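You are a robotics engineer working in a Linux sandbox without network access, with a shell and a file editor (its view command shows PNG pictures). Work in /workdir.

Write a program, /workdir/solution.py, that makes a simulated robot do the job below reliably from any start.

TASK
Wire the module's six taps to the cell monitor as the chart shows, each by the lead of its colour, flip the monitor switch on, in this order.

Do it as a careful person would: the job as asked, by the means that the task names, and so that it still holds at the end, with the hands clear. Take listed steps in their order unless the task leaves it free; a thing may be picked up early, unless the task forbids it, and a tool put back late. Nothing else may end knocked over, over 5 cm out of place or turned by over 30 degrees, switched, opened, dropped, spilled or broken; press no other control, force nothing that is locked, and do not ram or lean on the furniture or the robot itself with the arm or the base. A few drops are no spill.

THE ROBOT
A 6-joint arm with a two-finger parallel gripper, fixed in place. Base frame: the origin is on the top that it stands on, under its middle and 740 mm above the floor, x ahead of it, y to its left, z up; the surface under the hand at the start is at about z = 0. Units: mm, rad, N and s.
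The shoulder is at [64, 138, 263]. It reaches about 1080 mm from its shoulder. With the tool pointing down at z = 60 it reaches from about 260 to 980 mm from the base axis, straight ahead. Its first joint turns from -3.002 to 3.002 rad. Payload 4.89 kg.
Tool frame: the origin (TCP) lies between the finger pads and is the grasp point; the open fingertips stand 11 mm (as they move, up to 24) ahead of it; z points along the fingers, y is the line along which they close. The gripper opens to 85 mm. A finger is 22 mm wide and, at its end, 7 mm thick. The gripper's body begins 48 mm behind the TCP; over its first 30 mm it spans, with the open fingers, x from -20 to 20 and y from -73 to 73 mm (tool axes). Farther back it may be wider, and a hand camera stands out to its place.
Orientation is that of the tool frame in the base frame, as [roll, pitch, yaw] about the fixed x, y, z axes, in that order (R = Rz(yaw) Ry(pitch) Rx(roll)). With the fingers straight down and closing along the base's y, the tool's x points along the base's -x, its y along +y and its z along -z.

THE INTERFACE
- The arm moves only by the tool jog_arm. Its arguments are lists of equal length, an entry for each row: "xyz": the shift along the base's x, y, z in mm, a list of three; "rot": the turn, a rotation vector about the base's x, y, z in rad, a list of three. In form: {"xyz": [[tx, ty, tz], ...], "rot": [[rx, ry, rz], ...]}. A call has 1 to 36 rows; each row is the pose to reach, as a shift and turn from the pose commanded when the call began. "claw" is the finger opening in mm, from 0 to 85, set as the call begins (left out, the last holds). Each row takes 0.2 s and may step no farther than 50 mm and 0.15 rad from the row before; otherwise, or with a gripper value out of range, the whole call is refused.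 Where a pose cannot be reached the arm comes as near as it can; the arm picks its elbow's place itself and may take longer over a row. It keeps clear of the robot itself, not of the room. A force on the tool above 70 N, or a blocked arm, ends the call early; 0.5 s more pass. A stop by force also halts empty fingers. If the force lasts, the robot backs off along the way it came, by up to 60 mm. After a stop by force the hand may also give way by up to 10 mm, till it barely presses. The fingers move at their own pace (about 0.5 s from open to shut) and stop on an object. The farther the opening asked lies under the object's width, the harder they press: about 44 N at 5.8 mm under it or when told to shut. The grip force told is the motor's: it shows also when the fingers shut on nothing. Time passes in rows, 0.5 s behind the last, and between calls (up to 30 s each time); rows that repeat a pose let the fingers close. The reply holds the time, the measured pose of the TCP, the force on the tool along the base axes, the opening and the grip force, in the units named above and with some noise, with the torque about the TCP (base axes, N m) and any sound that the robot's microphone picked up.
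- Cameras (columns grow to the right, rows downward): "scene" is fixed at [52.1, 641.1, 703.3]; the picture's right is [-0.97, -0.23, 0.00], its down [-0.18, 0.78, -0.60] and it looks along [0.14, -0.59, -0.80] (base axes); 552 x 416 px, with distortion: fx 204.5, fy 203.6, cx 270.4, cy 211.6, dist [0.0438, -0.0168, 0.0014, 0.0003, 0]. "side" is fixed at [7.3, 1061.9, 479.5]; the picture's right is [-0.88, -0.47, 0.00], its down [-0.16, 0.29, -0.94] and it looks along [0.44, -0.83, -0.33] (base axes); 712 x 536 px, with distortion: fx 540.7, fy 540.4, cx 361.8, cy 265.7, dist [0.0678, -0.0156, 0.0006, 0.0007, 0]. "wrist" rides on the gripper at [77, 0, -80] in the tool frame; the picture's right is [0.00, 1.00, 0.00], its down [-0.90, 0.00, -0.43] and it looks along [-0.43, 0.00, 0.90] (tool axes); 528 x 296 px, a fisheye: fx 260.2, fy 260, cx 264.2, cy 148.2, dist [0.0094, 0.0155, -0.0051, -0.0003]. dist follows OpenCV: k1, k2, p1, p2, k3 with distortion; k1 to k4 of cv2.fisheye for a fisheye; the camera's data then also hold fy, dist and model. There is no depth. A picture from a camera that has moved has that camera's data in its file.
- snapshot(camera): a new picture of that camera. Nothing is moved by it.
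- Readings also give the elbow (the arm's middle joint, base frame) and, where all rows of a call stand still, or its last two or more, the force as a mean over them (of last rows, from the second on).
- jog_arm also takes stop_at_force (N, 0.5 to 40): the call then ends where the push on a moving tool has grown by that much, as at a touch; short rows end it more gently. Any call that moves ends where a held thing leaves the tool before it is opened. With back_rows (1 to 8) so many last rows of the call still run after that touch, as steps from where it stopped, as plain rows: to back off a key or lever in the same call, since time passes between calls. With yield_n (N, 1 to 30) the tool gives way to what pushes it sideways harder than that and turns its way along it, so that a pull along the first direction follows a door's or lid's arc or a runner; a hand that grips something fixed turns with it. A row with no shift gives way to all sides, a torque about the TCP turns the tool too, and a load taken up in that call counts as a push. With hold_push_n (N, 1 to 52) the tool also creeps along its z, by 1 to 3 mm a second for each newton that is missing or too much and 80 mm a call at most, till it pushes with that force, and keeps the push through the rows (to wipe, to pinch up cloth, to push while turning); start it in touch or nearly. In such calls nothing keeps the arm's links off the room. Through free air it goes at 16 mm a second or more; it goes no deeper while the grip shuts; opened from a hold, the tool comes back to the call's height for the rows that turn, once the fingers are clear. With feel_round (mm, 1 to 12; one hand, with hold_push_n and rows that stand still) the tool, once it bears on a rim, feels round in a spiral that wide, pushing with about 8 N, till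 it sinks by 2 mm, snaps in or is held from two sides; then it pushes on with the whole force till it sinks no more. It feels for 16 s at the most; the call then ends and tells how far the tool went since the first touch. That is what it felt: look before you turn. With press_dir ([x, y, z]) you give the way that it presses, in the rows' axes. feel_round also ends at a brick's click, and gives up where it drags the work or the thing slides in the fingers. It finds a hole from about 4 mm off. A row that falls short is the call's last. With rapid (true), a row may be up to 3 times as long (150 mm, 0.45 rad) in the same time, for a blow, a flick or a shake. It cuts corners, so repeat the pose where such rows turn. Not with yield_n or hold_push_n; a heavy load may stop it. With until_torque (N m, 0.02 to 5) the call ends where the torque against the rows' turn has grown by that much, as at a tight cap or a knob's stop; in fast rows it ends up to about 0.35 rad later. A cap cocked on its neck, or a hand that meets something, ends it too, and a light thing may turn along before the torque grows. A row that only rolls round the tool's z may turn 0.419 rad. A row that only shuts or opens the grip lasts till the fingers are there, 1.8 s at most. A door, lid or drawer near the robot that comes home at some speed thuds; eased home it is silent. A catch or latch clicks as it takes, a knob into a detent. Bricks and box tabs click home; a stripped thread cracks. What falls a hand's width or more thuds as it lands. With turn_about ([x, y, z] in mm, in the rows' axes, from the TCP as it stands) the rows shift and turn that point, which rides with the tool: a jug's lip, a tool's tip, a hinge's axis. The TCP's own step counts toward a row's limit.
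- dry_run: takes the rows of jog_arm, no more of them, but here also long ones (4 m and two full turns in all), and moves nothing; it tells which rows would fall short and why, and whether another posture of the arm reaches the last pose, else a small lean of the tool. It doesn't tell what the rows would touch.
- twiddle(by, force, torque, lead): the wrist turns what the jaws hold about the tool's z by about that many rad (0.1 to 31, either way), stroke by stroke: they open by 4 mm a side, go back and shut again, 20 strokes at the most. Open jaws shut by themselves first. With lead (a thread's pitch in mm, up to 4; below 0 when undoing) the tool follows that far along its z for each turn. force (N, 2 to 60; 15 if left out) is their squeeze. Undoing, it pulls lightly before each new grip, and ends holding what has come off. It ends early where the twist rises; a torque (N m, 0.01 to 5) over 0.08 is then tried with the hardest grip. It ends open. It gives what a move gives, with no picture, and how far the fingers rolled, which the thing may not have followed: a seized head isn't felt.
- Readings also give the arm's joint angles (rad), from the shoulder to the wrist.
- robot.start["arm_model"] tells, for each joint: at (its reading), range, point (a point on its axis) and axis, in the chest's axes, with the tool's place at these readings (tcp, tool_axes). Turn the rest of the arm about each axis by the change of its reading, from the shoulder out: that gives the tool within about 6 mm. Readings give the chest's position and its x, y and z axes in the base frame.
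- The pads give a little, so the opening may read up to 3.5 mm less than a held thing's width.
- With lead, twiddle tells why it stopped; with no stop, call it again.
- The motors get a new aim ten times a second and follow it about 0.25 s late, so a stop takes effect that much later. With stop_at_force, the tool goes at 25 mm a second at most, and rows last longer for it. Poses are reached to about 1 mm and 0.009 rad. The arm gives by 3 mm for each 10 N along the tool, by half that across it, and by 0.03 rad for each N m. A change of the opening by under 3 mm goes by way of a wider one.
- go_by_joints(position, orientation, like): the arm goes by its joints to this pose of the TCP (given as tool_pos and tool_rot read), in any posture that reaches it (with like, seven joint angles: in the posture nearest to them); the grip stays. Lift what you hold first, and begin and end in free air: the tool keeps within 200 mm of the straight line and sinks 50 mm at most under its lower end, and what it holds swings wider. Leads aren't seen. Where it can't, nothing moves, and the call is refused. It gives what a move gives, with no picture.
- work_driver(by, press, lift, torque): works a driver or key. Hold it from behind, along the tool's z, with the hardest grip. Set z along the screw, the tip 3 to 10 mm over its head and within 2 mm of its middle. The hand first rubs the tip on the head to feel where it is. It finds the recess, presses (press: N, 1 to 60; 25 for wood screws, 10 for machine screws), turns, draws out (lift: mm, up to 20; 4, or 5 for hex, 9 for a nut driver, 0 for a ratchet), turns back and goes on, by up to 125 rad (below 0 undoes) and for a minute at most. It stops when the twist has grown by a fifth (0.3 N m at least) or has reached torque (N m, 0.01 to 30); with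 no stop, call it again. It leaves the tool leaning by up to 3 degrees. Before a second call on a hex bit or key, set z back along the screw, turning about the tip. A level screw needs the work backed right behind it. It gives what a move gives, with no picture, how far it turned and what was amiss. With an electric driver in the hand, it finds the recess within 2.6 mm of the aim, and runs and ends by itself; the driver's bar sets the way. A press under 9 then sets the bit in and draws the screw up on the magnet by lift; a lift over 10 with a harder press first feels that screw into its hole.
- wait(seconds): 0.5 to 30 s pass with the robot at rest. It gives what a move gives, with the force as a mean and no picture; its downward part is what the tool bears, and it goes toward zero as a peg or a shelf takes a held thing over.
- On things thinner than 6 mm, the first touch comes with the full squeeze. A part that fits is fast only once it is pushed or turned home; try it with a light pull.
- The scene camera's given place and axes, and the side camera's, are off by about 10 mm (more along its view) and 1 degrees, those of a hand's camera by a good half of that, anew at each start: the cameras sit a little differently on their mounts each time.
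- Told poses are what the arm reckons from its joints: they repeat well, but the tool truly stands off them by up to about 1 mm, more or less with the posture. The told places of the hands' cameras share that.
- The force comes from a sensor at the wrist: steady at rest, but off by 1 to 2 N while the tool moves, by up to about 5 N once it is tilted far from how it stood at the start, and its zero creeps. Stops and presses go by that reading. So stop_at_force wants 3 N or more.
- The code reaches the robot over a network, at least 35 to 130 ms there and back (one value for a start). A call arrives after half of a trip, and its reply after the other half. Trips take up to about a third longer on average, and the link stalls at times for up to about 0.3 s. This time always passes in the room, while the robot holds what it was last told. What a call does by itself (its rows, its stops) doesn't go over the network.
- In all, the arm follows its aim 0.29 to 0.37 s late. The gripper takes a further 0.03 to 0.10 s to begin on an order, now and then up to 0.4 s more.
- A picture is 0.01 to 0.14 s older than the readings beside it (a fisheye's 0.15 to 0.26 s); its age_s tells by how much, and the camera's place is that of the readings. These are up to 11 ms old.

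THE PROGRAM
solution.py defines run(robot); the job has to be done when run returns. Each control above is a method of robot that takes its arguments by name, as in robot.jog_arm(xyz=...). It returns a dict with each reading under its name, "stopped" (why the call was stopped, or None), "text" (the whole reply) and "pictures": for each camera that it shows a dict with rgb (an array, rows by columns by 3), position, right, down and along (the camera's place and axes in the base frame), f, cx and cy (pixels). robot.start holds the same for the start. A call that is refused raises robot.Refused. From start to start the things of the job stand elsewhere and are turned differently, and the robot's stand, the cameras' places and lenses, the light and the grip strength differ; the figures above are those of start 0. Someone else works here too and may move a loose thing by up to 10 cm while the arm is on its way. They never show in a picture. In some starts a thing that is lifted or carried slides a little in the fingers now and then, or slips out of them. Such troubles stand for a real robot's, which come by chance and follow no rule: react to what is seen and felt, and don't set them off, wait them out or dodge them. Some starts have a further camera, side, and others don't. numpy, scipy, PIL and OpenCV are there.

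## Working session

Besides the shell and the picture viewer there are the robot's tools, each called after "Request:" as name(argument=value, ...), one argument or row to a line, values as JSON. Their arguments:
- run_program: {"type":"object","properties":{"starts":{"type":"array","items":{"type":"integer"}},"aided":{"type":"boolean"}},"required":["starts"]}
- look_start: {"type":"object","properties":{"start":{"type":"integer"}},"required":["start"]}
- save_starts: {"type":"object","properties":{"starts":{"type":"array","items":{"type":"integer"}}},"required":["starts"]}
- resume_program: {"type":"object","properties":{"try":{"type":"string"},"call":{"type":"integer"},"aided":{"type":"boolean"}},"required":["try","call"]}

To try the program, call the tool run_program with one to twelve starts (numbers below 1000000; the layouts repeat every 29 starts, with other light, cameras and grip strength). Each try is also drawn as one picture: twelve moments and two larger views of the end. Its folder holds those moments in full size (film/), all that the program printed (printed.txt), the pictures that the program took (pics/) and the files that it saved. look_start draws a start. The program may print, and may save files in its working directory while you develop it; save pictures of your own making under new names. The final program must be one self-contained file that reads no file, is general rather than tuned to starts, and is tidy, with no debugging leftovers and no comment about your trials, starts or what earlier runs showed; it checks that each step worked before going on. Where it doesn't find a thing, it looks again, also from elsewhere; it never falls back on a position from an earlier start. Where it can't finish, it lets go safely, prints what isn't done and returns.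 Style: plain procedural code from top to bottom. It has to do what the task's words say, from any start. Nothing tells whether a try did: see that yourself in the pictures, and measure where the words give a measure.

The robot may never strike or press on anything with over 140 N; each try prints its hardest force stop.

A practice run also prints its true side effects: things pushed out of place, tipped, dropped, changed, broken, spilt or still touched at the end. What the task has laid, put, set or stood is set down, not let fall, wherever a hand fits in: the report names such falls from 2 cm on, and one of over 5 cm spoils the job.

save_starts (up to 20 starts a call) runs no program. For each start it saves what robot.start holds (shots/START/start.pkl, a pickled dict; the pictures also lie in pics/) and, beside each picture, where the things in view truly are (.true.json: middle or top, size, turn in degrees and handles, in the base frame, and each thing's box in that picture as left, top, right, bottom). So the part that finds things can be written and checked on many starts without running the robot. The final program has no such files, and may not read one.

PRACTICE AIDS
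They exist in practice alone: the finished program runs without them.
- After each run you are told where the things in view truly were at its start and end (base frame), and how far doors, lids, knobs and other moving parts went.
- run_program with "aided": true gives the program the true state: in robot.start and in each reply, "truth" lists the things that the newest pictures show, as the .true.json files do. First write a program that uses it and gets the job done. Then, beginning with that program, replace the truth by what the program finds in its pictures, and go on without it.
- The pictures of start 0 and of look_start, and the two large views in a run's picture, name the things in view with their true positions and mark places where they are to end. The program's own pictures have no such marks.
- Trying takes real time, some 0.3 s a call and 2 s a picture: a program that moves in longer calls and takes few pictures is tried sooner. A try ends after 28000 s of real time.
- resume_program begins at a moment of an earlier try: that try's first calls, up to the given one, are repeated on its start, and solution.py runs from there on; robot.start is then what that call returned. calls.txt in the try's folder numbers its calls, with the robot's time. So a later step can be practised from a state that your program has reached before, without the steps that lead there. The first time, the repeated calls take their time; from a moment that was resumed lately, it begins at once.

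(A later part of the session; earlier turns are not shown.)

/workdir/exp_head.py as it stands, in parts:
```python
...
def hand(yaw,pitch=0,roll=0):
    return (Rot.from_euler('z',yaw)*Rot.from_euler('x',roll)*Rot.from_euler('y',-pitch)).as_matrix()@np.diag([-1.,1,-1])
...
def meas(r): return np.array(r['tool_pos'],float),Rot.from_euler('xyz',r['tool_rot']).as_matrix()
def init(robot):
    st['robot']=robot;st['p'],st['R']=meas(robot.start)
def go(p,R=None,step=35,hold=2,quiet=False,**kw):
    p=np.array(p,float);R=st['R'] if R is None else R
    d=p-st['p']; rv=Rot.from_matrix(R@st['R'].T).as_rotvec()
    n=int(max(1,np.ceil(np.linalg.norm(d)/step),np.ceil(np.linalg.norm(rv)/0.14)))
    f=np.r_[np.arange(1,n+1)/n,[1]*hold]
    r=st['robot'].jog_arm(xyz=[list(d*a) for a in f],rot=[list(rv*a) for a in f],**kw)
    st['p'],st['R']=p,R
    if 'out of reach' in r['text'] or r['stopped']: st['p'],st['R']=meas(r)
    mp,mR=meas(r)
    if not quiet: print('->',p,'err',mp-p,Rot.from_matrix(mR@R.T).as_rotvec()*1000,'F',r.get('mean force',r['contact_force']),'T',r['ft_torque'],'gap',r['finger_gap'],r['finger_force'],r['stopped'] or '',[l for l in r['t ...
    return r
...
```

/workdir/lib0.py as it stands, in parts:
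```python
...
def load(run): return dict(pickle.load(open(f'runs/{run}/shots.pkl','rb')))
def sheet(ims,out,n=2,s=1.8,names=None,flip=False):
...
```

View /workdir/runs/008_start0/film.png

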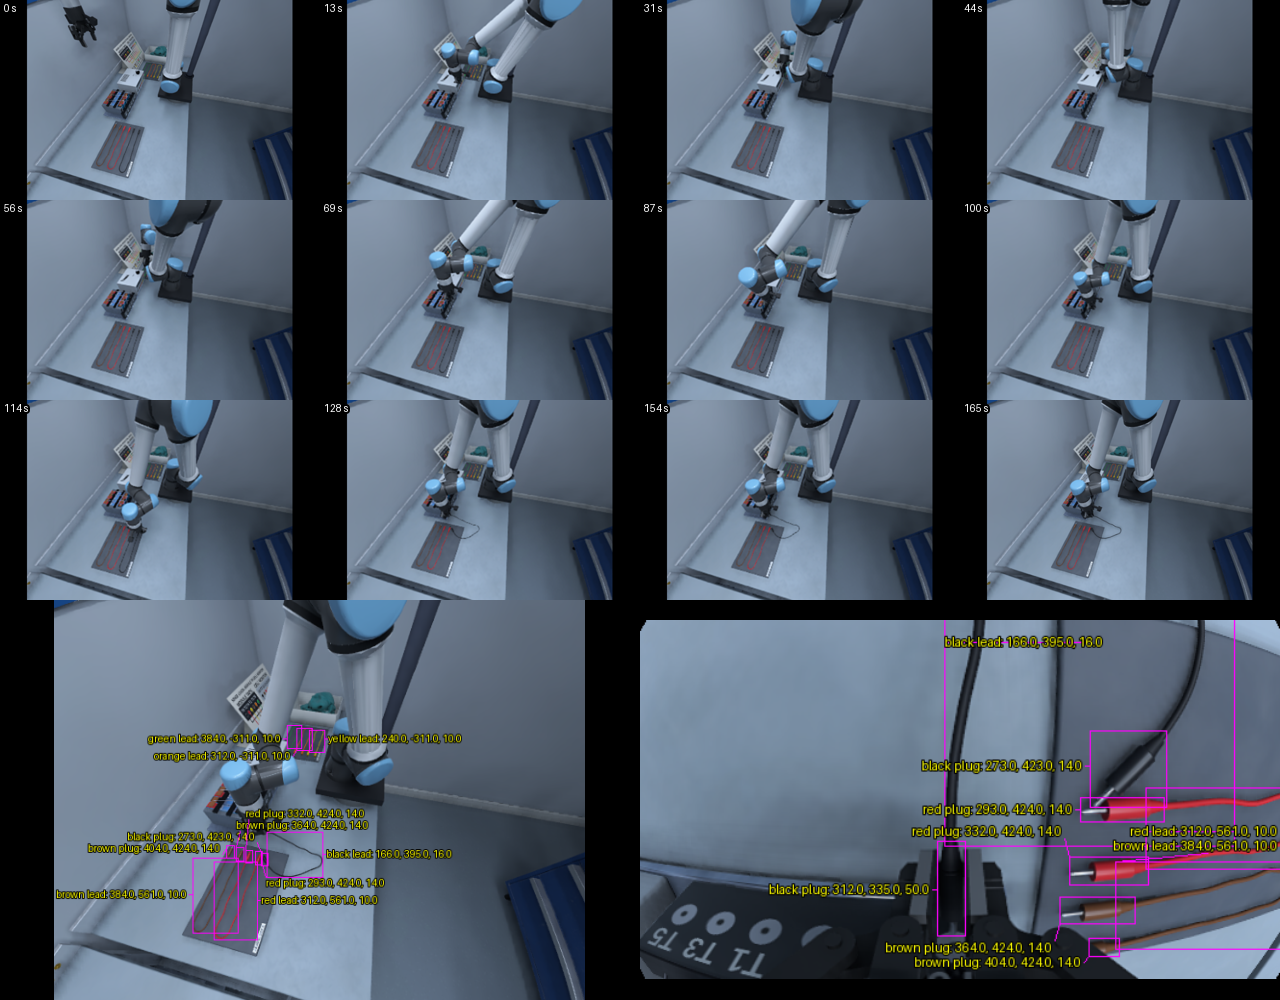

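View /workdir/start0/pics/000_side.png

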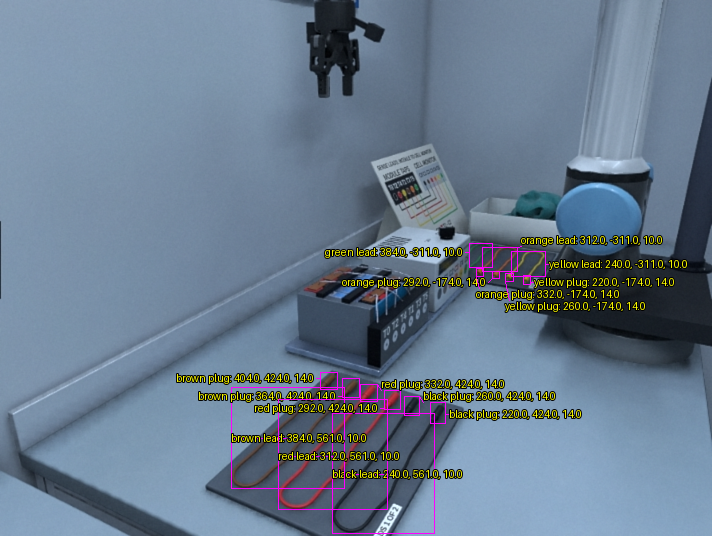

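```bash
cd /workdir && python3 -c "
import json,pickle
d=pickle.load(open('shots/0/start.pkl','rb'))
print(d.keys()); print(d['text'])
for k,v in d['pictures'].items(): print(k,{a:b for a,b in v.items() if a!='rgb'})
print(json.dumps(json.load(open('shots/0/pics/000_scene.true.json')))[:5000])
"; cat runs/008_start0/printed.txt | head -40
```

```text
dict_keys(['stopped', 'text', 'time_s', 'tool_pos', 'tool_rot', 'contact_force', 'ft_torque', 'finger_gap', 'finger_force', 'joint angles', 'elbow', 'chest position', 'chest axes', 'pictures', 'arm_model'])
time_s: 0.0
tool_pos: [560.9, 118.1, 444.2]
tool_rot: [3.142, 0.0, 3.142]
contact_force: [0.0, 0.0, 0.0]
ft_torque: [0.0, 0.0, 0.0]
finger_gap: 85.1
finger_force: 0.0
joint angles: [-0.031, 0.012, 0.0, 1.564, 1.576, 1.571, -0.031]
elbow: [65.0, 6.8, 688.0]
chest position: [0.2, -0.1, 263.2]
chest axes: [[1.0, 0.0004, 0.0], [-0.0004, 1.0, 0.0], [0.0, 0.0, 1.0]]
scene {'position': array([ 52.1, 641.1, 703.3]), 'right': array([-0.9735, -0.2286,  0.    ]), 'down': array([-0.1821,  0.7753, -0.6048]), 'along': array([ 0.1383, -0.5888, -0.7963]), 'f': 204.5, 'cx': 270.4, 'cy': 211.6, 'fy': 203.6, 'dist': array([ 0.0438, -0.0168,  0.0014,  0.0003,  0.    ]), 'model': 'radial', 'age_s': 0.114}
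wrist {'position': array([483.6, 118.8, 524. ]), 'right': array([ 1.e-04,  1.e+00, -1.e-04]), 'down': array([0.9019, 0.    , 0.4319]), 'along': array([ 4.319e-01, -1.000e-04, -9.019e-01]), 'f': 260.2, 'cx': 264.2, 'cy': 148.2, 'fy': 260.0, 'dist': array([ 0.0094,  0.0155, -0.0051, -0.0003]), 'model': 'fisheye', 'age_s': 0.238}
side {'position': array([   7.3, 1061.9,  479.5]), 'right': array([-0.8823, -0.4707,  0.    ]), 'down': array([-0.1561,  0.2926, -0.9434]), 'along': array([ 0.4441, -0.8324, -0.3317]), 'f': 540.7, 'cx': 361.8, 'cy': 265.7, 'fy': 540.4, 'dist': array([ 0.0678, -0.0156,  0.0006,  0.0007,  0.    ]), 'model': 'radial', 'age_s': 0.109}
{"time_s": 0.0, "things": [{"name": "black lead", "centre": [240.0, 561.0, 10.0], "corners": [[226.0, 662.0, 10.0], [220.0, 447.0, 14.0], [260.0, 447.0, 14.0], [257.0, 659.0, 10.0]], "top_z": 14.0, "box": [191, 277, 231, 360]}, {"name": "black plug", "centre": [220.0, 424.0, 14.0], "size": [12.0, 12.0, 50.0], "yaw": -180.0, "tilt": 90, "foot_top_z": [8.0, 20.0], "box": [230, 266, 236, 280]}, {"name": "black plug", "centre": [260.0, 424.0, 14.0], "size": [12.0, 12.0, 50.0], "yaw": 180.0, "tilt": 90, "foot_top_z": [8.0, 20.0], "box": [219, 264, 225, 278]}, {"name": "brown lead", "centre": [384.0, 561.0, 10.0], "corners": [[370.0, 662.0, 10.0], [364.0, 447.0, 14.0], [404.0, 447.0, 14.0], [401.0, 659.0, 10.0]], "top_z": 14.0, "box": [144, 268, 191, 346]}, {"name": "brown plug", "centre": [364.0, 424.0, 14.0], "size": [12.0, 12.0, 50.0], "yaw": -180.0, "tilt": 90, "foot_top_z": [8.0, 20.0], "box": [189, 257, 197, 271]}, {"name": "brown plug", "centre": [404.0, 424.0, 14.0], "size": [12.0, 12.0, 50.0], "yaw": 180.0, "tilt": 90, "foot_top_z": [8.0, 20.0], "box": [179, 255, 187, 268]}, {"name": "red lead", "centre": [312.0, 561.0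, 10.0], "corners": [[298.0, 663.0, 10.0], [292.0, 447.0, 14.0], [332.0, 447.0, 14.0], [330.0, 660.0, 10.0]], "top_z": 14.0, "box": [166, 272, 211, 353]}, {"name": "red plug", "centre": [292.0, 424.0, 14.0], "size": [12.0, 12.0, 50.0], "yaw": -180.0, "tilt": 90, "foot_top_z": [8.0, 20.0], "box": [209, 261, 216, 275]}, {"name": "red plug", "centre": [332.0, 424.0, 14.0], "size": [12.0, 12.0, 50.0], "yaw": 180.0, "tilt": 90, "foot_top_z": [8.0, 20.0], "box": [199, 260, 206, 273]}, {"name": "orange lead", "centre": [312.0, -311.0, 10.0], "corners": [[292.0, -197.0, 14.0], [297.0, -407.0, 10.0], [327.0, -407.0, 10.0], [332.0, -197.0, 14.0]], "top_z": 14.0, "box": [252, 133, 268, 156]}, {"name": "orange plug", "centre": [292.0, -174.0, 14.0], "size": [12.0, 12.0, 50.0], "yaw": 0.0, "tilt": 90, "foot_top_z": [8.0, 20.0]}, {"name": "orange plug", "centre": [332.0, -174.0, 14.0], "size": [12.0, 12.0, 50.0], "yaw": 0.0, "tilt": 90, "foot_top_z": [8.0, 20.0]}, {"name": "yellow lead", "centre": [240.0, -311.0, 10.0], "corners": [[220.0, -197.0, 14.0], [225.0, -407.0, 10.0], [255.0, -407.0, 10.0], [260.0, -197.0, 14.0]], "top_z": 14.0, "box": [265, 135, 281, 158]}, {"name": "yellow plug", "centre": [220.0, -174.0, 14.0], "size": [12.0, 12.0, 50.0], "yaw": 0.0, "tilt": 90, "foot_top_z": [8.0, 20.0]}, {"name": "yellow plug", "centre": [260.0, -174.0, 14.0], "size": [12.0, 12.0, 50.0], "yaw": 0.0, "tilt": 90, "foot_top_z": [8.0, 20.0]}, {"name": "green lead", "centre": [384.0, -311.0, 10.0], "corners": [[364.0, -197.0, 14.0], [367.0, -409.0, 10.0], [397.0, -411.0, 10.0], [404.0, -197.0, 14.0]], "top_z": 14.0, "box": [242, 130, 257, 154]}]}
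-> [300. 100. 200.] err [-0.2 -0.3  0.3] [-0.41 -0.    0.41] F [-0.01, -0.17, -0.11] T [0.03, 0.0, 0.0] gap 11.6 0.0  
85 -15 0 contact at -17.39302585709562 [-0.7, 0.1, -0.1] [-0.04, -0.04, 0.0]
51 -24 0 contact at -19.365305090377316 [-0.6, 0.3, -1.0] [-0.1, -0.07, 0.03]
17 33 0 contact at -30.620764615460974 [-0.5, -0.9, 1.6] [-0.02, -0.03, -0.05]
-17 26 0 contact at -31.688893537961295 [0.1, -0.5, 1.5] [-0.01, 0.03, -0.01]
-51 19 0 contact at -25.650063979421443 [-0.1, -0.8, 1.3] [0.04, 0.0, 0.0]
-85 13 0 contact at -18.316555986254922 [-0.3, -0.1, 0.8] [0.0, 0.0, -0.01]
-85 30 0 contact at -17.753584706120314 [-0.4, -0.7, 1.7] [-0.04, 0.0, 0.0]
267 0 0 contact at -13.755994814886229 [-0.6, -0.3, -0.5] [0.03, -0.06, 0.0]
267 -20 0 contact at -14.921032981737461 [-0.9, 0.2, -1.0] [-0.1, -0.08, 0.02]
267 0 10 contact at -11.85660226492364 [0.0, -0.3, 0.3] [0.03, 0.12, -0.01]
267 0 -5 contact at -16.909771278938734 [-0.9, -0.1, 0.2] [-0.02, -0.07, -0.01]
-> [220.  435.   33.5] err [ 0.1 -0.4 -0.3] [-0.   -1.59 -3.8 ] F [-0.07, -0.3, 0.6] T [0.01, -0.07, 0.01] gap 23.6 0.0  
-> [220.  435.   33.5] err [ 0.1 -0.4 -0.4] [-0.   -1.59 -3.8 ] F [-0.2, -0.26, 0.56] T [0.03, -0.04, 0.01] gap 11.2 43.7  
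OFF [0, 0]
-> [306.76 335.98  69.5 ] err [-0.26 -0.08 -0.1 ] [ 0.62  2.99 -0.09] F [0.1, -0.09, 0.12] T [0.04, -0.02, 0.0] gap 11.6 44.0  
SNAP pre[0, 0] [('black plug', [316.0, 335.0, 50.0], -91.0, 90), ('black plug', [272.0, 423.0, 14.0], -135.0, 90)]
time_s: 127.8; tool_pos: [324.9, 335.2, 70.3]; tool_rot: [-3.135, -0.049, 3.135]; contact_force: [-2.0, -0.6, -0.4]; mean force: [-6.23, -0.71, 0.92]; ft_torque: [0.08, -0.11, 0.0]; finger_gap: 11.6; finger_force: 43.6;  : [170.9, 79.0, 666.2]; joints allow a turn about the tool's z of: [2.443, -3.491]; the tool went since the first touch: [7.0, -0.2, 1.2]; chest position: [0.2, -0.1, 263.2]; chest axes: [[1.0, -0.0001, 0.0], [0.0001, 1.0, 0.0], [0.0, 0.0, 1.0]]; heard: snap; stopped in row 3: it sank and bears again, or is held from two sides; the commanded pose is now the measured one
SNAP in[0, 0] [('black plug', [334.0, 335.0, 51.0], -91.0, 88), ('black plug', [272.0, 423.0, 14.0], -135.0, 90)]
-> [302.9  335.43  70.3 ] err [ 0.7   0.07 -0.4 ] [-2.    0.02 -1.9 ] F [0.14, -0.47, 0.14] T [0.05, 0.06, -0.01] gap 11.2 43.9  ['heard: pop']
OFF [2.5, 0]
-> [306.79 338.48  69.5 ] err [0.01 0.12 0.3 ] [-4.62 -2.96  1.9 ] F [-0.12, -0.07, 0.0] T [0.07, -0.04, 0.0] gap 11.2 43.6  
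SNAP pre[2.5, 0] [('black plug', [317.0, 338.0, 51.0], -91.0, 91), ('black plug', [272.0, 423.0, 14.0], -134.0, 90)]
time_s: 136.6; tool_pos: [325.3, 335.8, 70.1]; tool_rot: [-3.121, -0.037, 3.122]; contact_force: [-1.5, -0.4, -0.1]; mean force: [-6.94, -0.6, 0.75]; ft_torque: [0.01, -0.06, -0.02]; finger_gap: 11.2; finger_force: 43.8;  : [171.2, 82.0, 664.9]; joints allow a turn about the tool's z of: [2.443, -3.665]; the tool went since the first touch: [14.1, -2.6, 0.2]; chest position: [0.2, -0.1, 263.2]; chest axes: [[1.0, 0.0, 0.0], [0.0, 1.0, 0.0], [0.0, 0.0, 1.0]]; heard: snap; stopped in row 3: it sank and bears again, or is held from two sides; the commanded pose is now the measured one
SNAP in[2.5, 0] [('black plug', [334.0, 335.0, 50.0], -91.0, 89), ('black plug', [273.0, 423.0, 14.0], -134.0, 90)]
-> [303.3  336.03  70.1 ] err [-0.1   0.57  0.3 ] [-2.    0.04  2.07] F [0.03, -0.25, -0.22] T [0.08, 0.0, -0.02] gap 11.2 44.2  ['heard: pop']
OFF [-2.5, 0]
-> [306.74 333.48  69.5 ] err [-0.14  0.12  0.9 ] [-5.54  5.05  1.92] F [0.22, 0.03, 0.19] T [0.0, -0.01, -0.01] gap 11.2 43.9  
SNAP pre[-2.5, 0] [('black plug', [316.0, 333.0, 51.0], -91.0, 91), ('black plug', [273.0, 423.0, 14.0], -134.0, 90)]
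time_s: 144.9; tool_pos: [325.2, 334.6, 70.3]; tool_rot: [3.123, -0.049, 3.14]; contact_force: [-1.9, 0.3, -0.5]; mean force: [-6.39, 0.83, 0.45]; ft_torque: [0.0, -0.06, -0.01]; finger_gap: 11.2; finger_force: 44.0;  : [171.1, 77.1, 666.0]; joints allow a turn about the tool's z of: [2.443, -3.491]; the tool went since the first touch: [13.4, 0.6, 0.7]; chest position: [0.2, -0.1, 263.2]; chest axes: [[1.0, 0.0, 0.0], [0.0, 1.0, 0.0], [0.0, 0.0, 1.0]]; heard: snap; stopped in row 3: it sank and bears again, or is held from two sides; the commanded pose is now the measured one
SNAP in[-2.5, 0] [('black plug', [334.0, 334.0, 51.0], -91.0, 88), ('black plug', [273.0, 423.0, 14.0], -134.0, 90)]
-> [303.2  334.83  70.3 ] err [ 0.6  -0.03 -0.3 ] [ 1.    2.   -0.05] F [0.03, -0.05, -0.09] T [0.02, -0.05, -0.01] gap 11.2 44.4  ['heard: pop']
OFF [0, 2.5]
-> [306.76 335.98  72.  ] err [ 0.34 -0.18 -0.1 ] [ 1.57 -2.02 -0.09] F [0.16, -0.28, 0.14] T [0.04, 0.03, -0.01] gap 11.2 43.4  
SNAP pre[0, 2.5] [('black plug', [317.0, 335.0, 53.0], -91.0, 91), ('black plug', [273.0, 423.0, 14.0], -134.0, 90)]
time_s: 154.2; tool_pos: [325.6, 335.4, 70.2]; tool_rot: [-3.137, -0.056, 3.133]; contact_force: [-1.6, 0.0, -0.2]; mean force: [-7.01, -0.14, 0.63]; ft_torque: [0.05, -0.05, 0.01]; finger_gap: 11.2; finger_force: 44.4;  : [171.0, 79.0, 665.9]; joints allow a turn about the tool's z of: [2.443, -3.491]; the tool went since the first touch: [14.4, -0.7, -1.6]; chest position: [0.2, -0.1, 263.2]; chest axes: [[1.0, 0.0, 0.0], [0.0, 1.0, 0.0], [0.0, 0.0, 1.0]]; heard: snap; stopped in row 3: it sank and bears again, or is held from two sides; the commanded pose is now the measured one
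SNAP in[0, 2.5] [('black plug', [334.0, 335.0, 51.0], -91.0, 88), ('black plug', [273.0, 423.0, 14.0], -134.0, 90)]
-> [303.6  335.63  70.2 ] err [-0.5  -0.13 -0.2 ] [0.01 1.   0.  ] F [0.2, -0.38, 0.06] T [0.05, 0.0, -0.01] gap 11.2 43.7  ['heard: pop']
OFF [0, -2.5]
-> [306.76 335.98  67.  ] err [ 0.04 -0.48 -0.1 ] [-0.56  3.01  1.91] F [-0.04, -0.2, 0.31] T [0.1, 0.02, -0.01] gap 11.2 43.9  
```

```bash
cd /workdir && python3 -c "
from lib0 import *
S=load('005_start0')
for k,v in S.items(): print(k,v['tool_pos'],v['tool_rot'],list(v['pictures']))
ks=[k for k in S if 'wrist' in S[k]['pictures']]
sheet([S[k]['pictures']['wrist']['rgb'] for k in ks[:8]],'pics/a.png',2,1.5,ks[:8],flip=True)
sheet([S[k]['pictures']['wrist']['rgb'] for k in ks[8:16]],'pics/b.png',2,1.5,ks[8:16],flip=True)
"
```

```text
Traceback (most recent call last):
  File "<string>", line 4, in <module>
    for k,v in S.items(): print(k,v['tool_pos'],v['tool_rot'],list(v['pictures']))
                                  ~^^^^^^^^^^^^
KeyError: 'tool_pos'
```

View /workdir/pics/a.png

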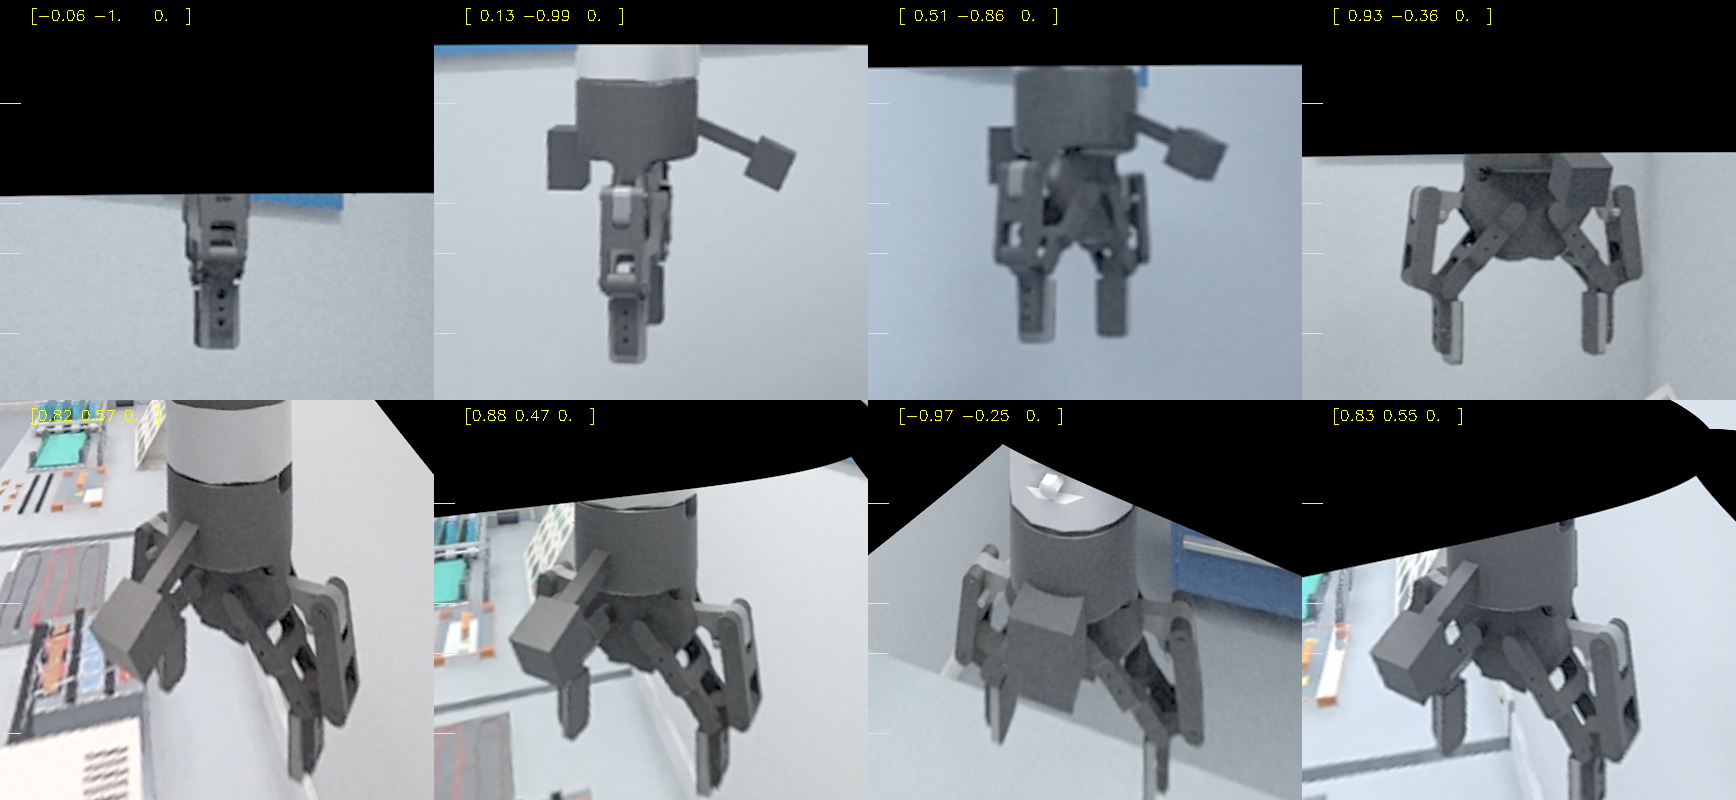

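View /workdir/pics/b.png

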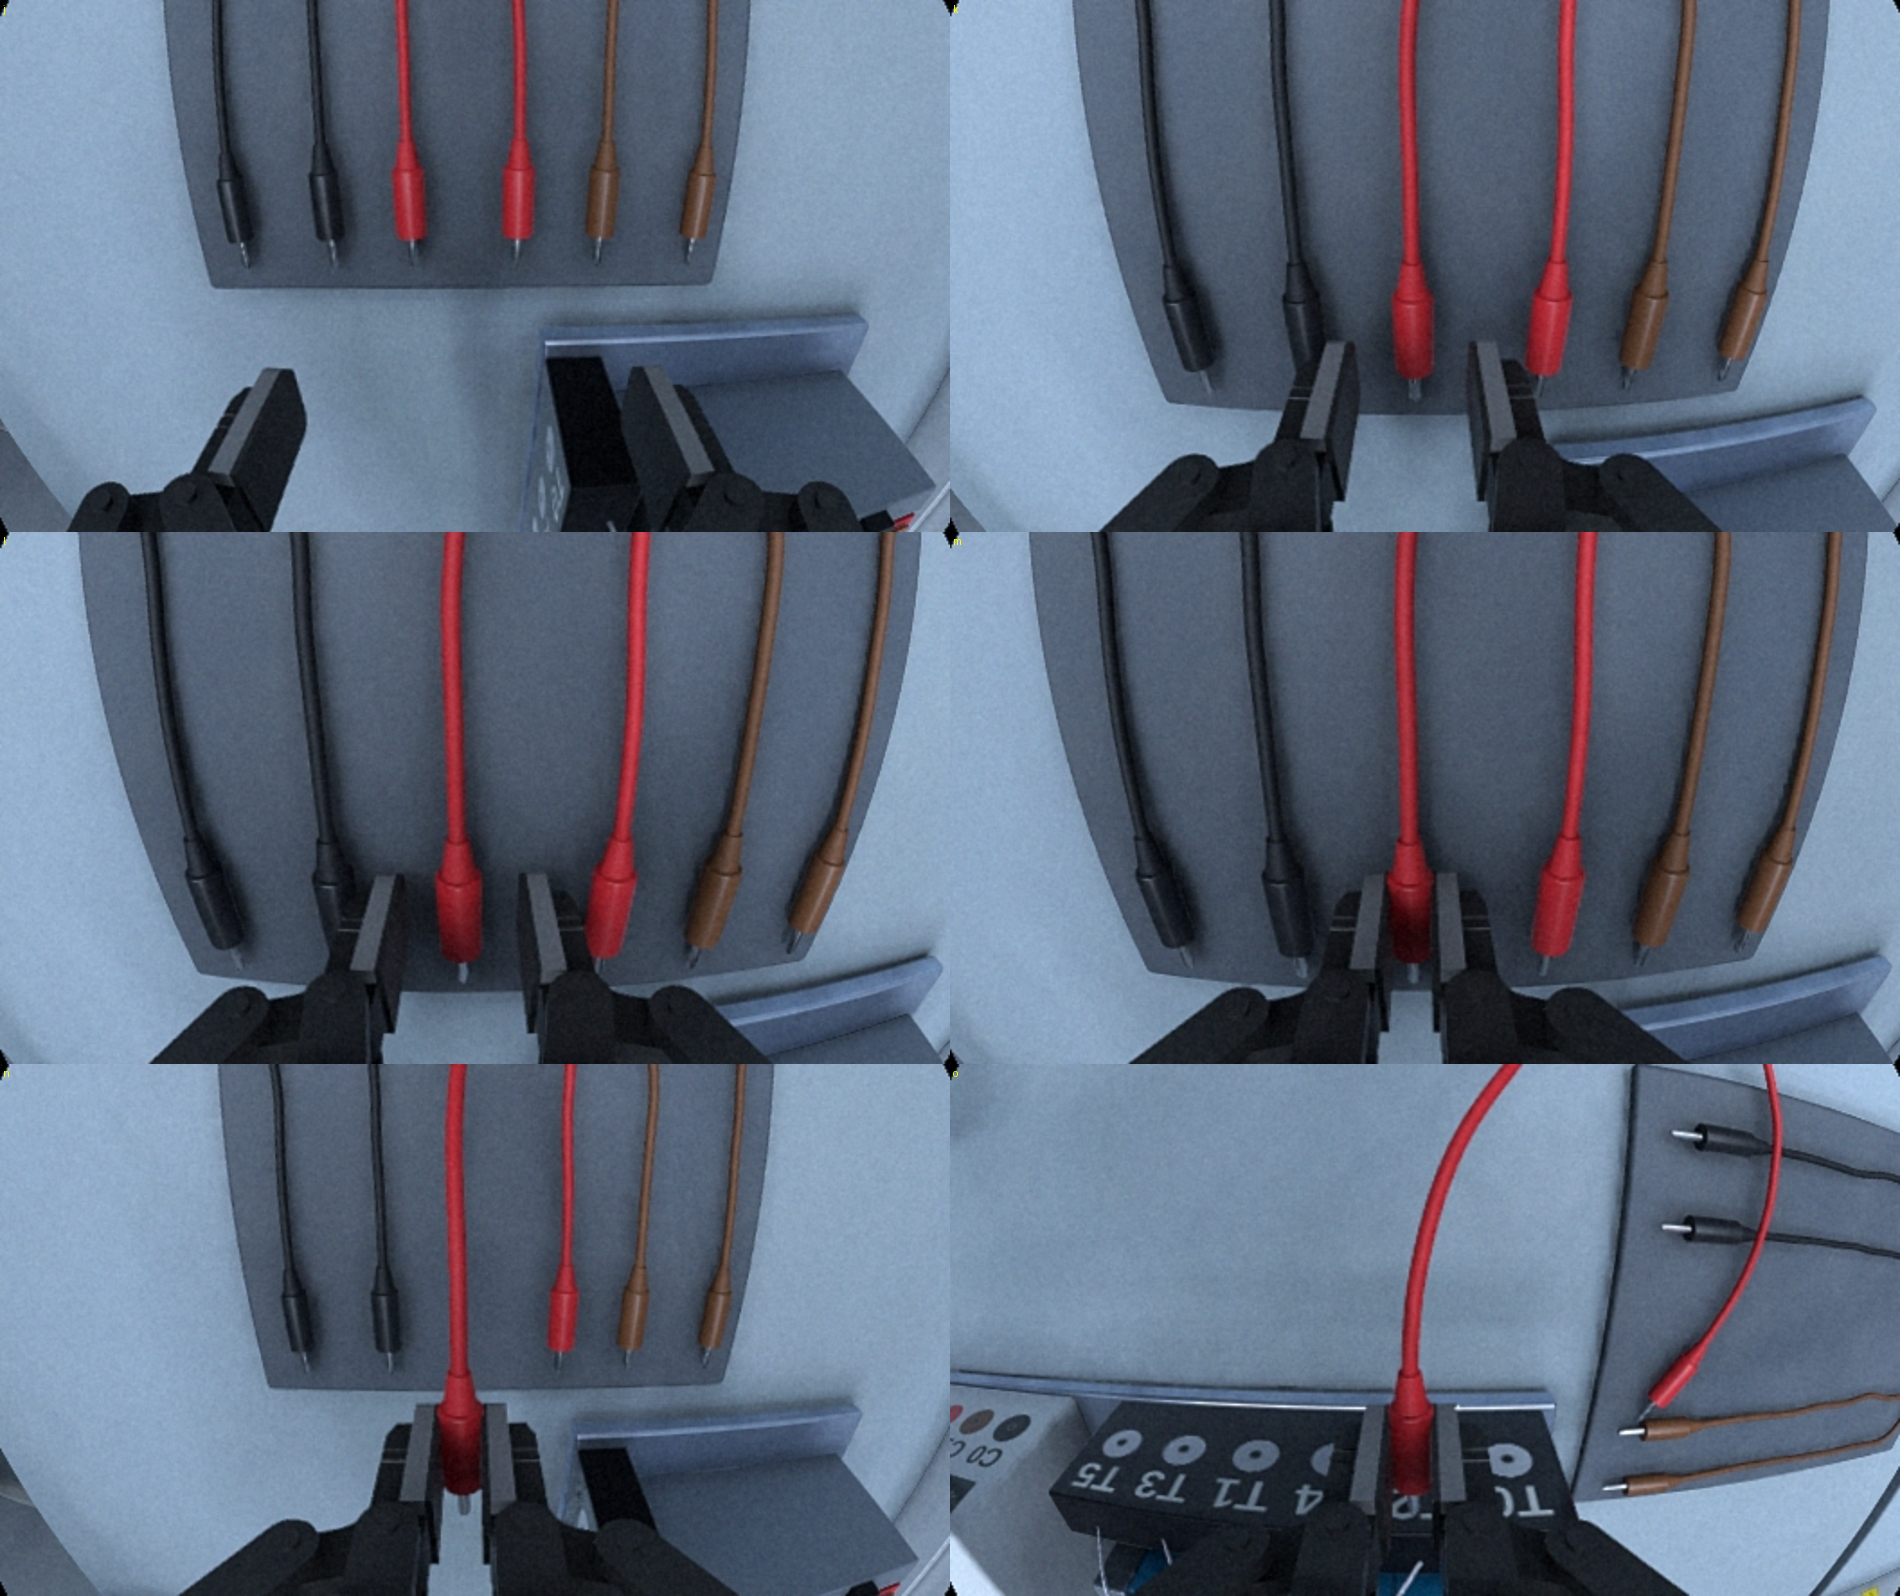

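```bash
cd /workdir && python3 -c "
from lib0 import *
S=load('005_start0')
for k,v in S.items(): print(k,list(v.keys()),[ (p['position'],p['along']) for p in v['pictures'].values()])
ks=[k for k in S if 'wrist' in S[k]['pictures']]
sheet([S[k]['pictures']['wrist']['rgb'] for k in ks[:10]],'pics/c.png',2,1.4,ks[:10],flip=True)
"
```

```text
over ['stopped', 'text', 'taken', 'truth', 'pictures'] [(array([322.8, 101. , 429.7]), array([ 4.319e-01, -4.000e-04, -9.020e-01]))]
a ['stopped', 'text', 'taken', 'truth', 'pictures'] [(array([262.7, 250.7, 210. ]), array([ 4.315e-01, -1.000e-04, -9.021e-01]))]
b ['stopped', 'text', 'taken', 'truth', 'pictures'] [(array([242.4, 130.6, 209.5]), array([ 4.319e-01, -4.000e-04, -9.019e-01]))]
c ['stopped', 'text', 'taken', 'truth', 'pictures'] [(array([252.8,  20.6, 209.6]), array([ 4.320e-01, -9.000e-04, -9.019e-01]))]
d ['stopped', 'text', 'taken', 'truth', 'pictures'] [(array([265.9, -22.9, 249.3]), array([ 0.3594,  0.2437, -0.9008]))]
e ['stopped', 'text', 'taken', 'truth', 'pictures'] [(array([266.4, 174.2, 250. ]), array([ 0.3541, -0.2444, -0.9027]))]
f ['stopped', 'text', 'taken', 'truth', 'pictures'] [(array([269.9, 350.5, 249.6]), array([ 0.3336, -0.2771, -0.901 ]))]
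g ['stopped', 'text', 'taken', 'truth', 'pictures'] [(array([247.1, 255.3, 228.5]), array([ 0.5634,  0.306 , -0.7674]))]
h ['stopped', 'text', 'taken', 'truth', 'pictures'] [(array([362. , -19.4, 289.1]), array([ 4.356e-01, -3.000e-04, -9.001e-01]))]
i ['stopped', 'text', 'taken', 'truth', 'pictures'] [(array([385.3, -74.7, 288.9]), array([ 0.3031,  0.3115, -0.9006]))]
j ['stopped', 'text', 'taken', 'truth', 'pictures'] [(array([312.1, 477.5, 179.7]), array([ 5.000e-04, -4.315e-01, -9.021e-01]))]
k ['stopped', 'text', 'taken', 'truth', 'pictures'] [(array([291.4, 501.3, 130. ]), array([ 0.0014, -0.4303, -0.9027]))]
l ['stopped', 'text', 'taken', 'truth', 'pictures'] [(array([292. , 504.4, 111.2]), array([ 0.0016, -0.4304, -0.9026]))]
m ['stopped', 'text', 'taken', 'truth', 'pictures'] [(array([292.2, 504.3, 112.2]), array([ 0.0025, -0.4301, -0.9028]))]
n ['stopped', 'text', 'taken', 'truth', 'pictures'] [(array([292. , 504.3, 191.4]), array([ 0.0013, -0.4302, -0.9028]))]
o ['stopped', 'text', 'taken', 'truth', 'pictures'] [(array([222.6, 299.7, 190.5]), array([ 0.4344, -0.0016, -0.9007]))]
```

View /workdir/pics/c.png

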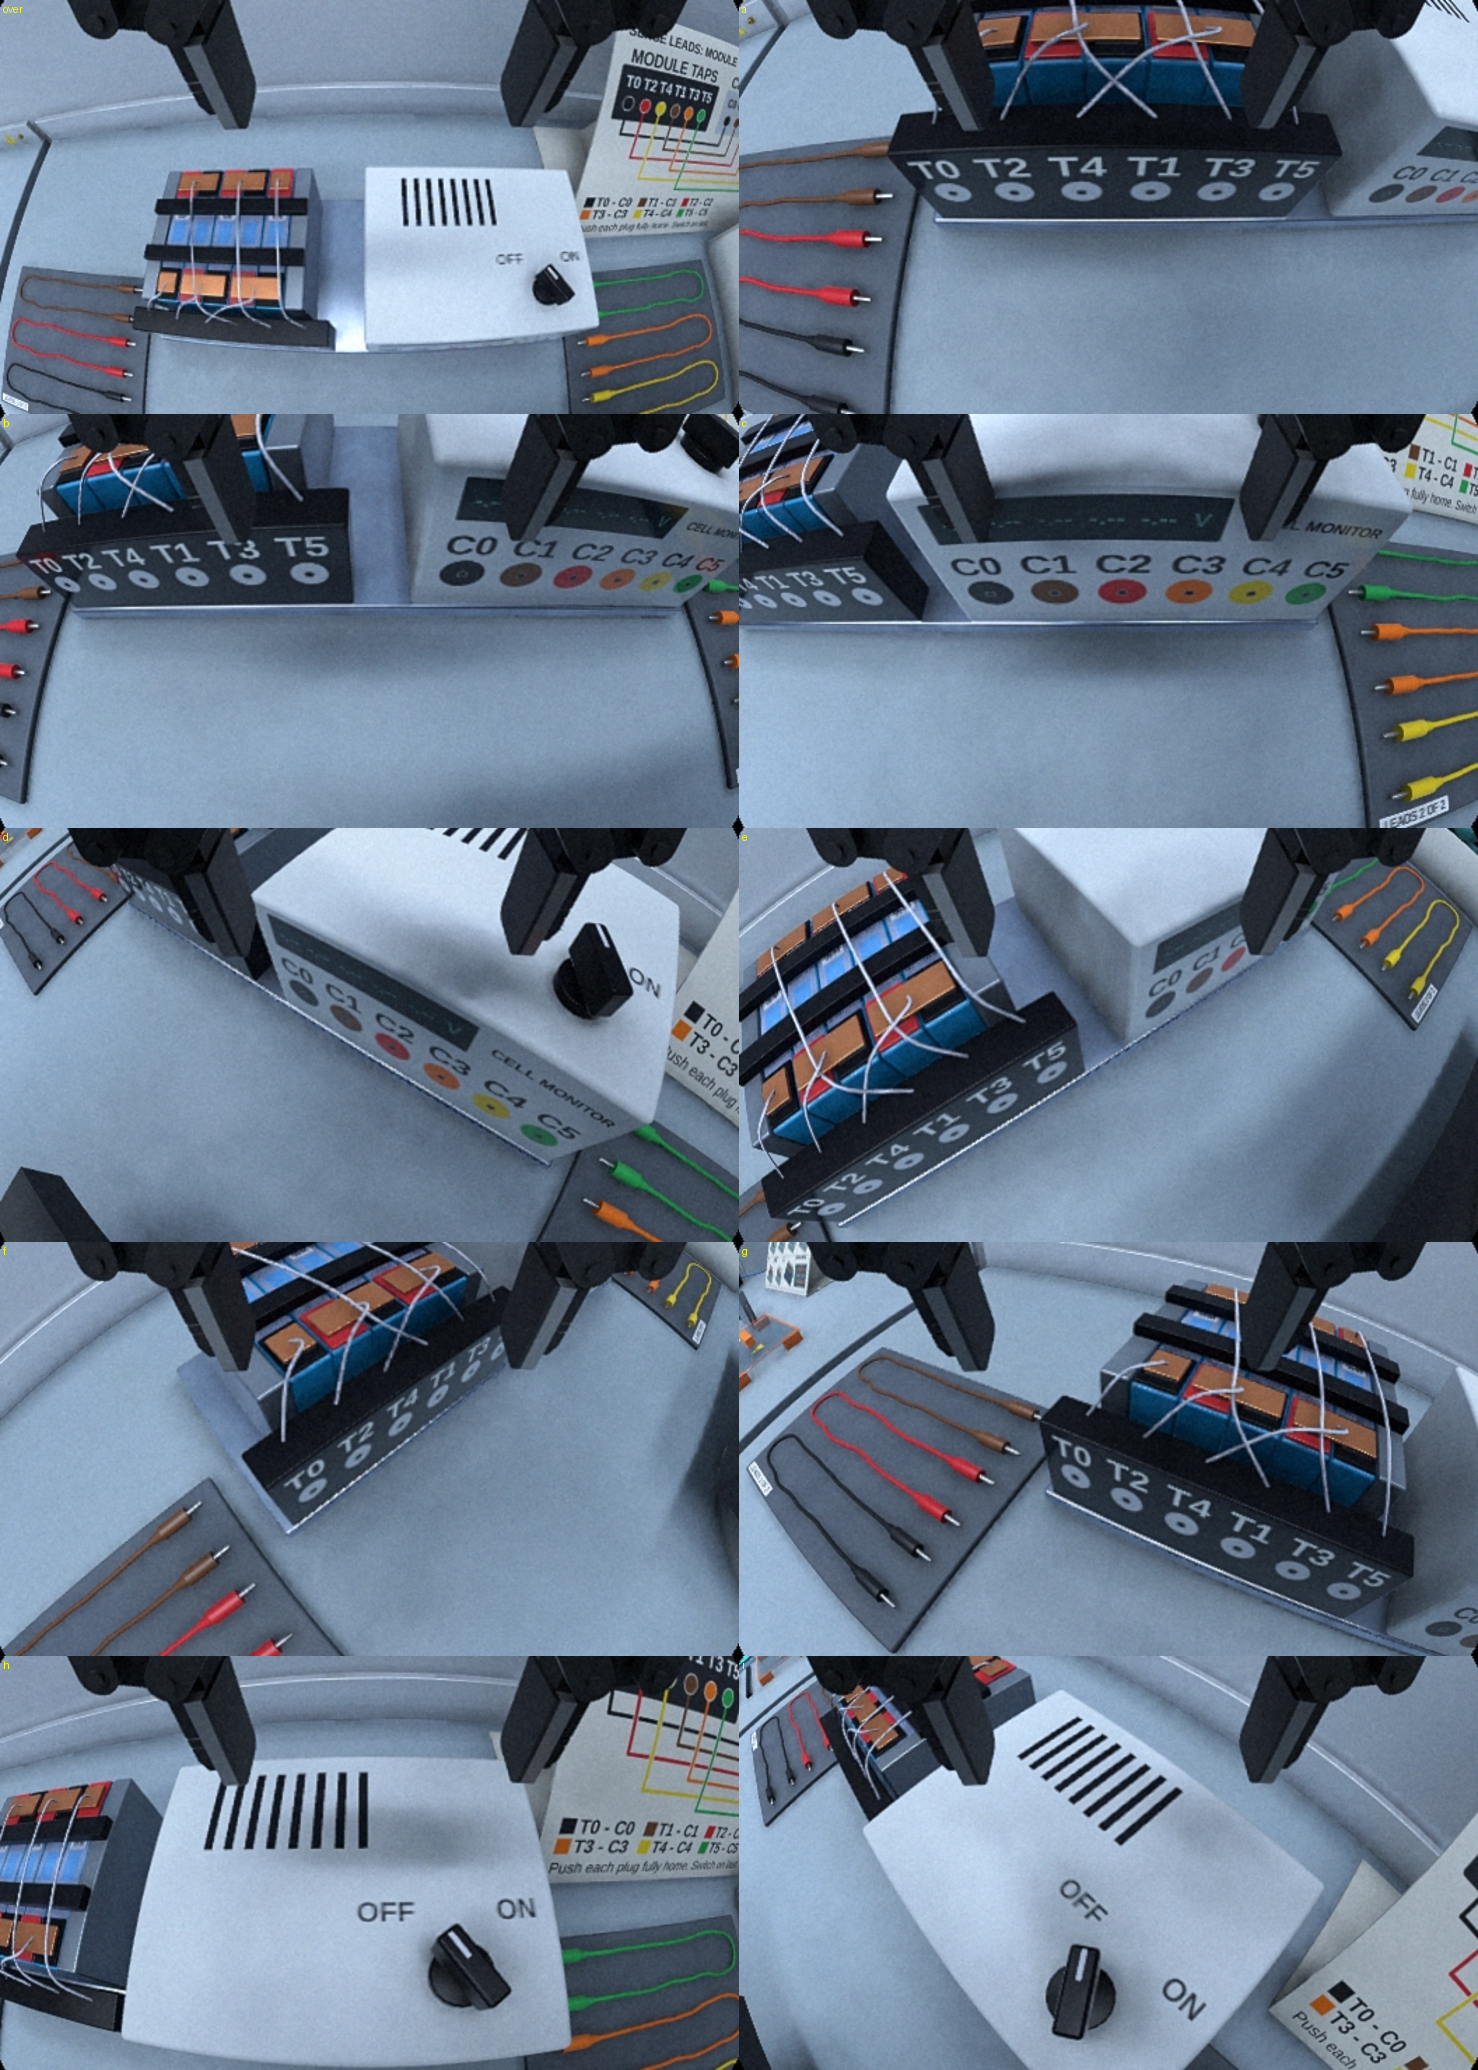

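```bash
cd /workdir && cp exp_head.py solution.py && cat >> solution.py <<'EOF'
def run(robot):
    init(robot)
    psi=-0.0105;n=np.array([np.cos(psi),np.sin(psi),0]);t=np.array([-n[1],n[0],0]);up=np.array([0,0,1.])
    O=np.array([342.25,0,0.]);F=np.c_[n,t,up]
    def probe(name,a,b,pitch=0,roll=0,top=190):
        R=hand(psi,np.radians(pitch),np.radians(roll));a=np.array(a,float);b=np.array(b,float)
        go(O+F@[a[0],a[1],top],R,quiet=True);r=go(O+F@a,quiet=True,step=20)
        if 'out of reach' in r['text'] or r['stopped']: print('short',r['stopped'])
        r=go(O+F@b,step=3,stop_at_force=3.5,quiet=True)
        p,mR=meas(r)
        print(name,(p-O)@F,Rot.from_matrix(mR@hand(psi).T).as_rotvec(),r['contact_force'],r['ft_torque'],r['stopped'],flush=True)
        go(O+F@a,R,quiet=True);go(O+F@[a[0],a[1],top],quiet=True)
    go([320,100,200],hand(0),claw=12)
    probe('tip on monitor top',[30,40,160],[30,40,135])
    probe('tip on knob',[39.5,-55,185],[39.5,-55,160])
    probe('box on top',[-28,60,60],[-28,60,28])
    probe('box front',[-70,60,32],[-40,60,32])
    probe('box side',[-28,145,32],[-28,110,32])
    probe('box side2',[-28,-145,34],[-28,-110,34])
    probe('tip side',[60,135,140],[60,110,140])
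    probe('tip side2',[60,-135,140],[60,-110,140])
    probe('tip face',[-25,40,135],[-5,40,135])
    for z in (120,100,90,80,70,60,50): probe('face z%d'%z,[-35,40,z],[-5,40,z])
    for z in (125,115,105,95,85,70,55): probe('side z%d'%z,[130,-190 ,z],[130,-110,z]) if 0 else probe('side z%d'%z,[20,-185,z],[20,-110,z])
    probe('panel top',[10,250,130],[10,250,100])
    probe('mat',[-60,480,50],[-60,480,20])
    probe('bench',[-60,330,50],[-60,330,10])
    probe('plate',[60,127,60],[60,127,10]) if 0 else None
EOF
```

```text
(no output)
```

Request:
run_program(
  starts=[4],
  aided=true,
)

```text
start 4: the program crashed; ended at 35 s after 19 calls; force stops 0; side effects: none; picture: runs/009_start4/film.png
truly, at the start (base frame, mm): black lead middle [238.0, 18.0, 10.0]; black plug middle [217.0, -119.0, 14.0], turned 180.0 degrees; black plug middle [257.0, -119.0, 14.0], turned 180.0 degrees; brown lead middle [382.0, 17.0, 10.0]; brown plug middle [361.0, -120.0, 14.0], turned 180.0 degrees; brown plug middle [401.0, -120.0, 14.0], turned 180.0 degrees; red lead middle [310.0, 18.0, 10.0]; red plug middle [289.0, -119.0, 14.0], turned 180.0 degrees; red plug middle [329.0, -119.0, 14.0], turned 180.0 degrees; orange lead middle [312.0, -861.0, 10.0]; orange plug middle [292.0, -724.0, 14.0], turned 0.0 degrees; orange plug middle [332.0, -724.0, 14.0], turned 0.0 degrees; yellow lead middle [240.0, -861.0, 10.0]; yellow plug middle [220.0, -724.0, 14.0], turned 0.0 degrees; yellow plug middle [260.0, -724.0, 14.0], turned 0.0 degrees; green lead middle [384.0, -861.0, 10.0]
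truly, at the end (base frame, mm): black lead middle [238.0, 18.0, 10.0]; black plug middle [217.0, -119.0, 14.0], turned 180.0 degrees; black plug middle [257.0, -119.0, 14.0], turned 180.0 degrees; brown lead middle [382.0, 17.0, 10.0]; brown plug middle [361.0, -120.0, 14.0], turned 180.0 degrees; brown plug middle [401.0, -120.0, 14.0], turned 180.0 degrees; red lead middle [310.0, 18.0, 10.0]; red plug middle [289.0, -119.0, 14.0], turned 180.0 degrees; red plug middle [329.0, -119.0, 14.0], turned 180.0 degrees; orange lead middle [312.0, -861.0, 10.0]; orange plug middle [292.0, -724.0, 14.0], turned 0.0 degrees; orange plug middle [332.0, -724.0, 14.0], turned 0.0 degrees; yellow lead middle [240.0, -861.0, 10.0]; yellow plug middle [220.0, -724.0, 14.0], turned 0.0 degrees; yellow plug middle [260.0, -724.0, 14.0], turned 0.0 degrees; green lead middle [384.0, -861.0, 10.0]
-> [320. 100. 200.] err [ 0.1  0.1 -0.3] [ 0.41 -0.   -0.41] F [0.51, 0.36, 0.03] T [0.08, -0.07, 0.0] gap 12.0 0.0  
tip on monitor top [ 29.84  39.62 134.8 ] [-0. -0.  0.] [-0.2, 0.4, -0.1] [-0.05, -0.03, 0.01] None
tip on knob [ 39.53 -55.49 160.1 ] [-0. -0.  0.] [-0.3, -0.1, 0.3] [0.02, -0.05, 0.02] None
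short None
box on top [-28.28  59.81 106.9 ] [-0. -0.  0.] [-0.9, 0.1, 0.0] [-0.01, -0.14, 0.01] None
short None
Traceback (most recent call last):
  File "solution.py", line 47, in run
    probe('box front',[-70,60,32],[-40,60,32])
    ~~~~~^^^^^^^^^^^^^^^^^^^^^^^^^^^^^^^^^^^^^
  File "solution.py", line 39, in probe
    r=go(O+F@b,step=3,stop_at_force=3.5,quiet=True)
  File "solution.py", line 15, in go
    r=st['robot'].jog_arm(xyz=[list(d*a) for a in f],rot=[list(rv*a) for a in f],**kw)
Refused: xyz must be a list of 1 to 36 entries
```

```bash
cd /workdir && sed -i 's/    f=np.r_\[np.arange(1,n+1)\/n,\[1\]\*hold\]/    n=min(n,34);f=np.r_[np.arange(1,n+1)\/n,[1]*hold]/' exp_head.py && cp exp_head.py solution.py && cat >> solution.py <<'EOF'
def run(robot):
    init(robot)
    psi=-0.0105;n=np.array([np.cos(psi),np.sin(psi),0]);t=np.array([-n[1],n[0],0]);up=np.array([0,0,1.])
    O=np.array([342.25,0,0.]);F=np.c_[n,t,up]
    def probe(name,a,b,pitch=0,roll=0,top=190,yaw=0):
        R=hand(psi+yaw,np.radians(pitch),np.radians(roll));a=np.array(a,float);b=np.array(b,float)
        go(O+F@[a[0],a[1],top],R,quiet=True);r=go(O+F@a,quiet=True,step=20)
        if 'out of reach' in r['text'] or r['stopped']: print(name,'short',r['stopped'])
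        else:
            r=go(O+F@b,step=3,stop_at_force=3.5,quiet=True)
            p,mR=meas(r)
            print(name,(p-O)@F,Rot.from_matrix(mR@R.T).as_rotvec(),r['contact_force'],r['ft_torque'],r['stopped'] and r['stopped'][:70],flush=True)
            go(O+F@a,R,quiet=True)
        go(O+F@[a[0],a[1],top],R,quiet=True)
    go([320,100,200],hand(0),claw=12)
    probe('tip on monitor top',[30,40,160],[30,40,135])
    probe('tip on knob',[39.5,-55,185],[39.5,-55,160])
    probe('box on top',[-24,80,60],[-24,80,28])
    probe('box side',[-24,145,32],[-24,110,32])
    probe('box side2',[-24,-135,34],[-24,-110,34])
    probe('tip side',[60,135,140],[60,110,140])
    probe('tip side2',[60,-135,140],[60,-110,140])
    probe('tip face',[-25,80,135],[-5,80,135])
    for z in (120,100,90,80,70,60,50): probe('face z%d'%z,[-25,85,z],[-5,85,z])
    for z in (125,115,105,95,85,70,55): probe('side z%d'%z,[43,-185,z],[43,-110,z],top=210)
    probe('panel top',[10,250,130],[10,250,100])
    probe('mat',[-30,480,50],[-30,480,20])
    probe('bench',[-60,330,50],[-60,330,10])
    go([300,-100,220],quiet=True,claw=0)
    probe('box front',[43,-175,35],[43,-150,35],yaw=np.pi/2,top=200)
    probe('tip front',[43,-130,135],[43,-110,135],yaw=np.pi/2,top=200)
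EOF
```

```text
(no output)
```

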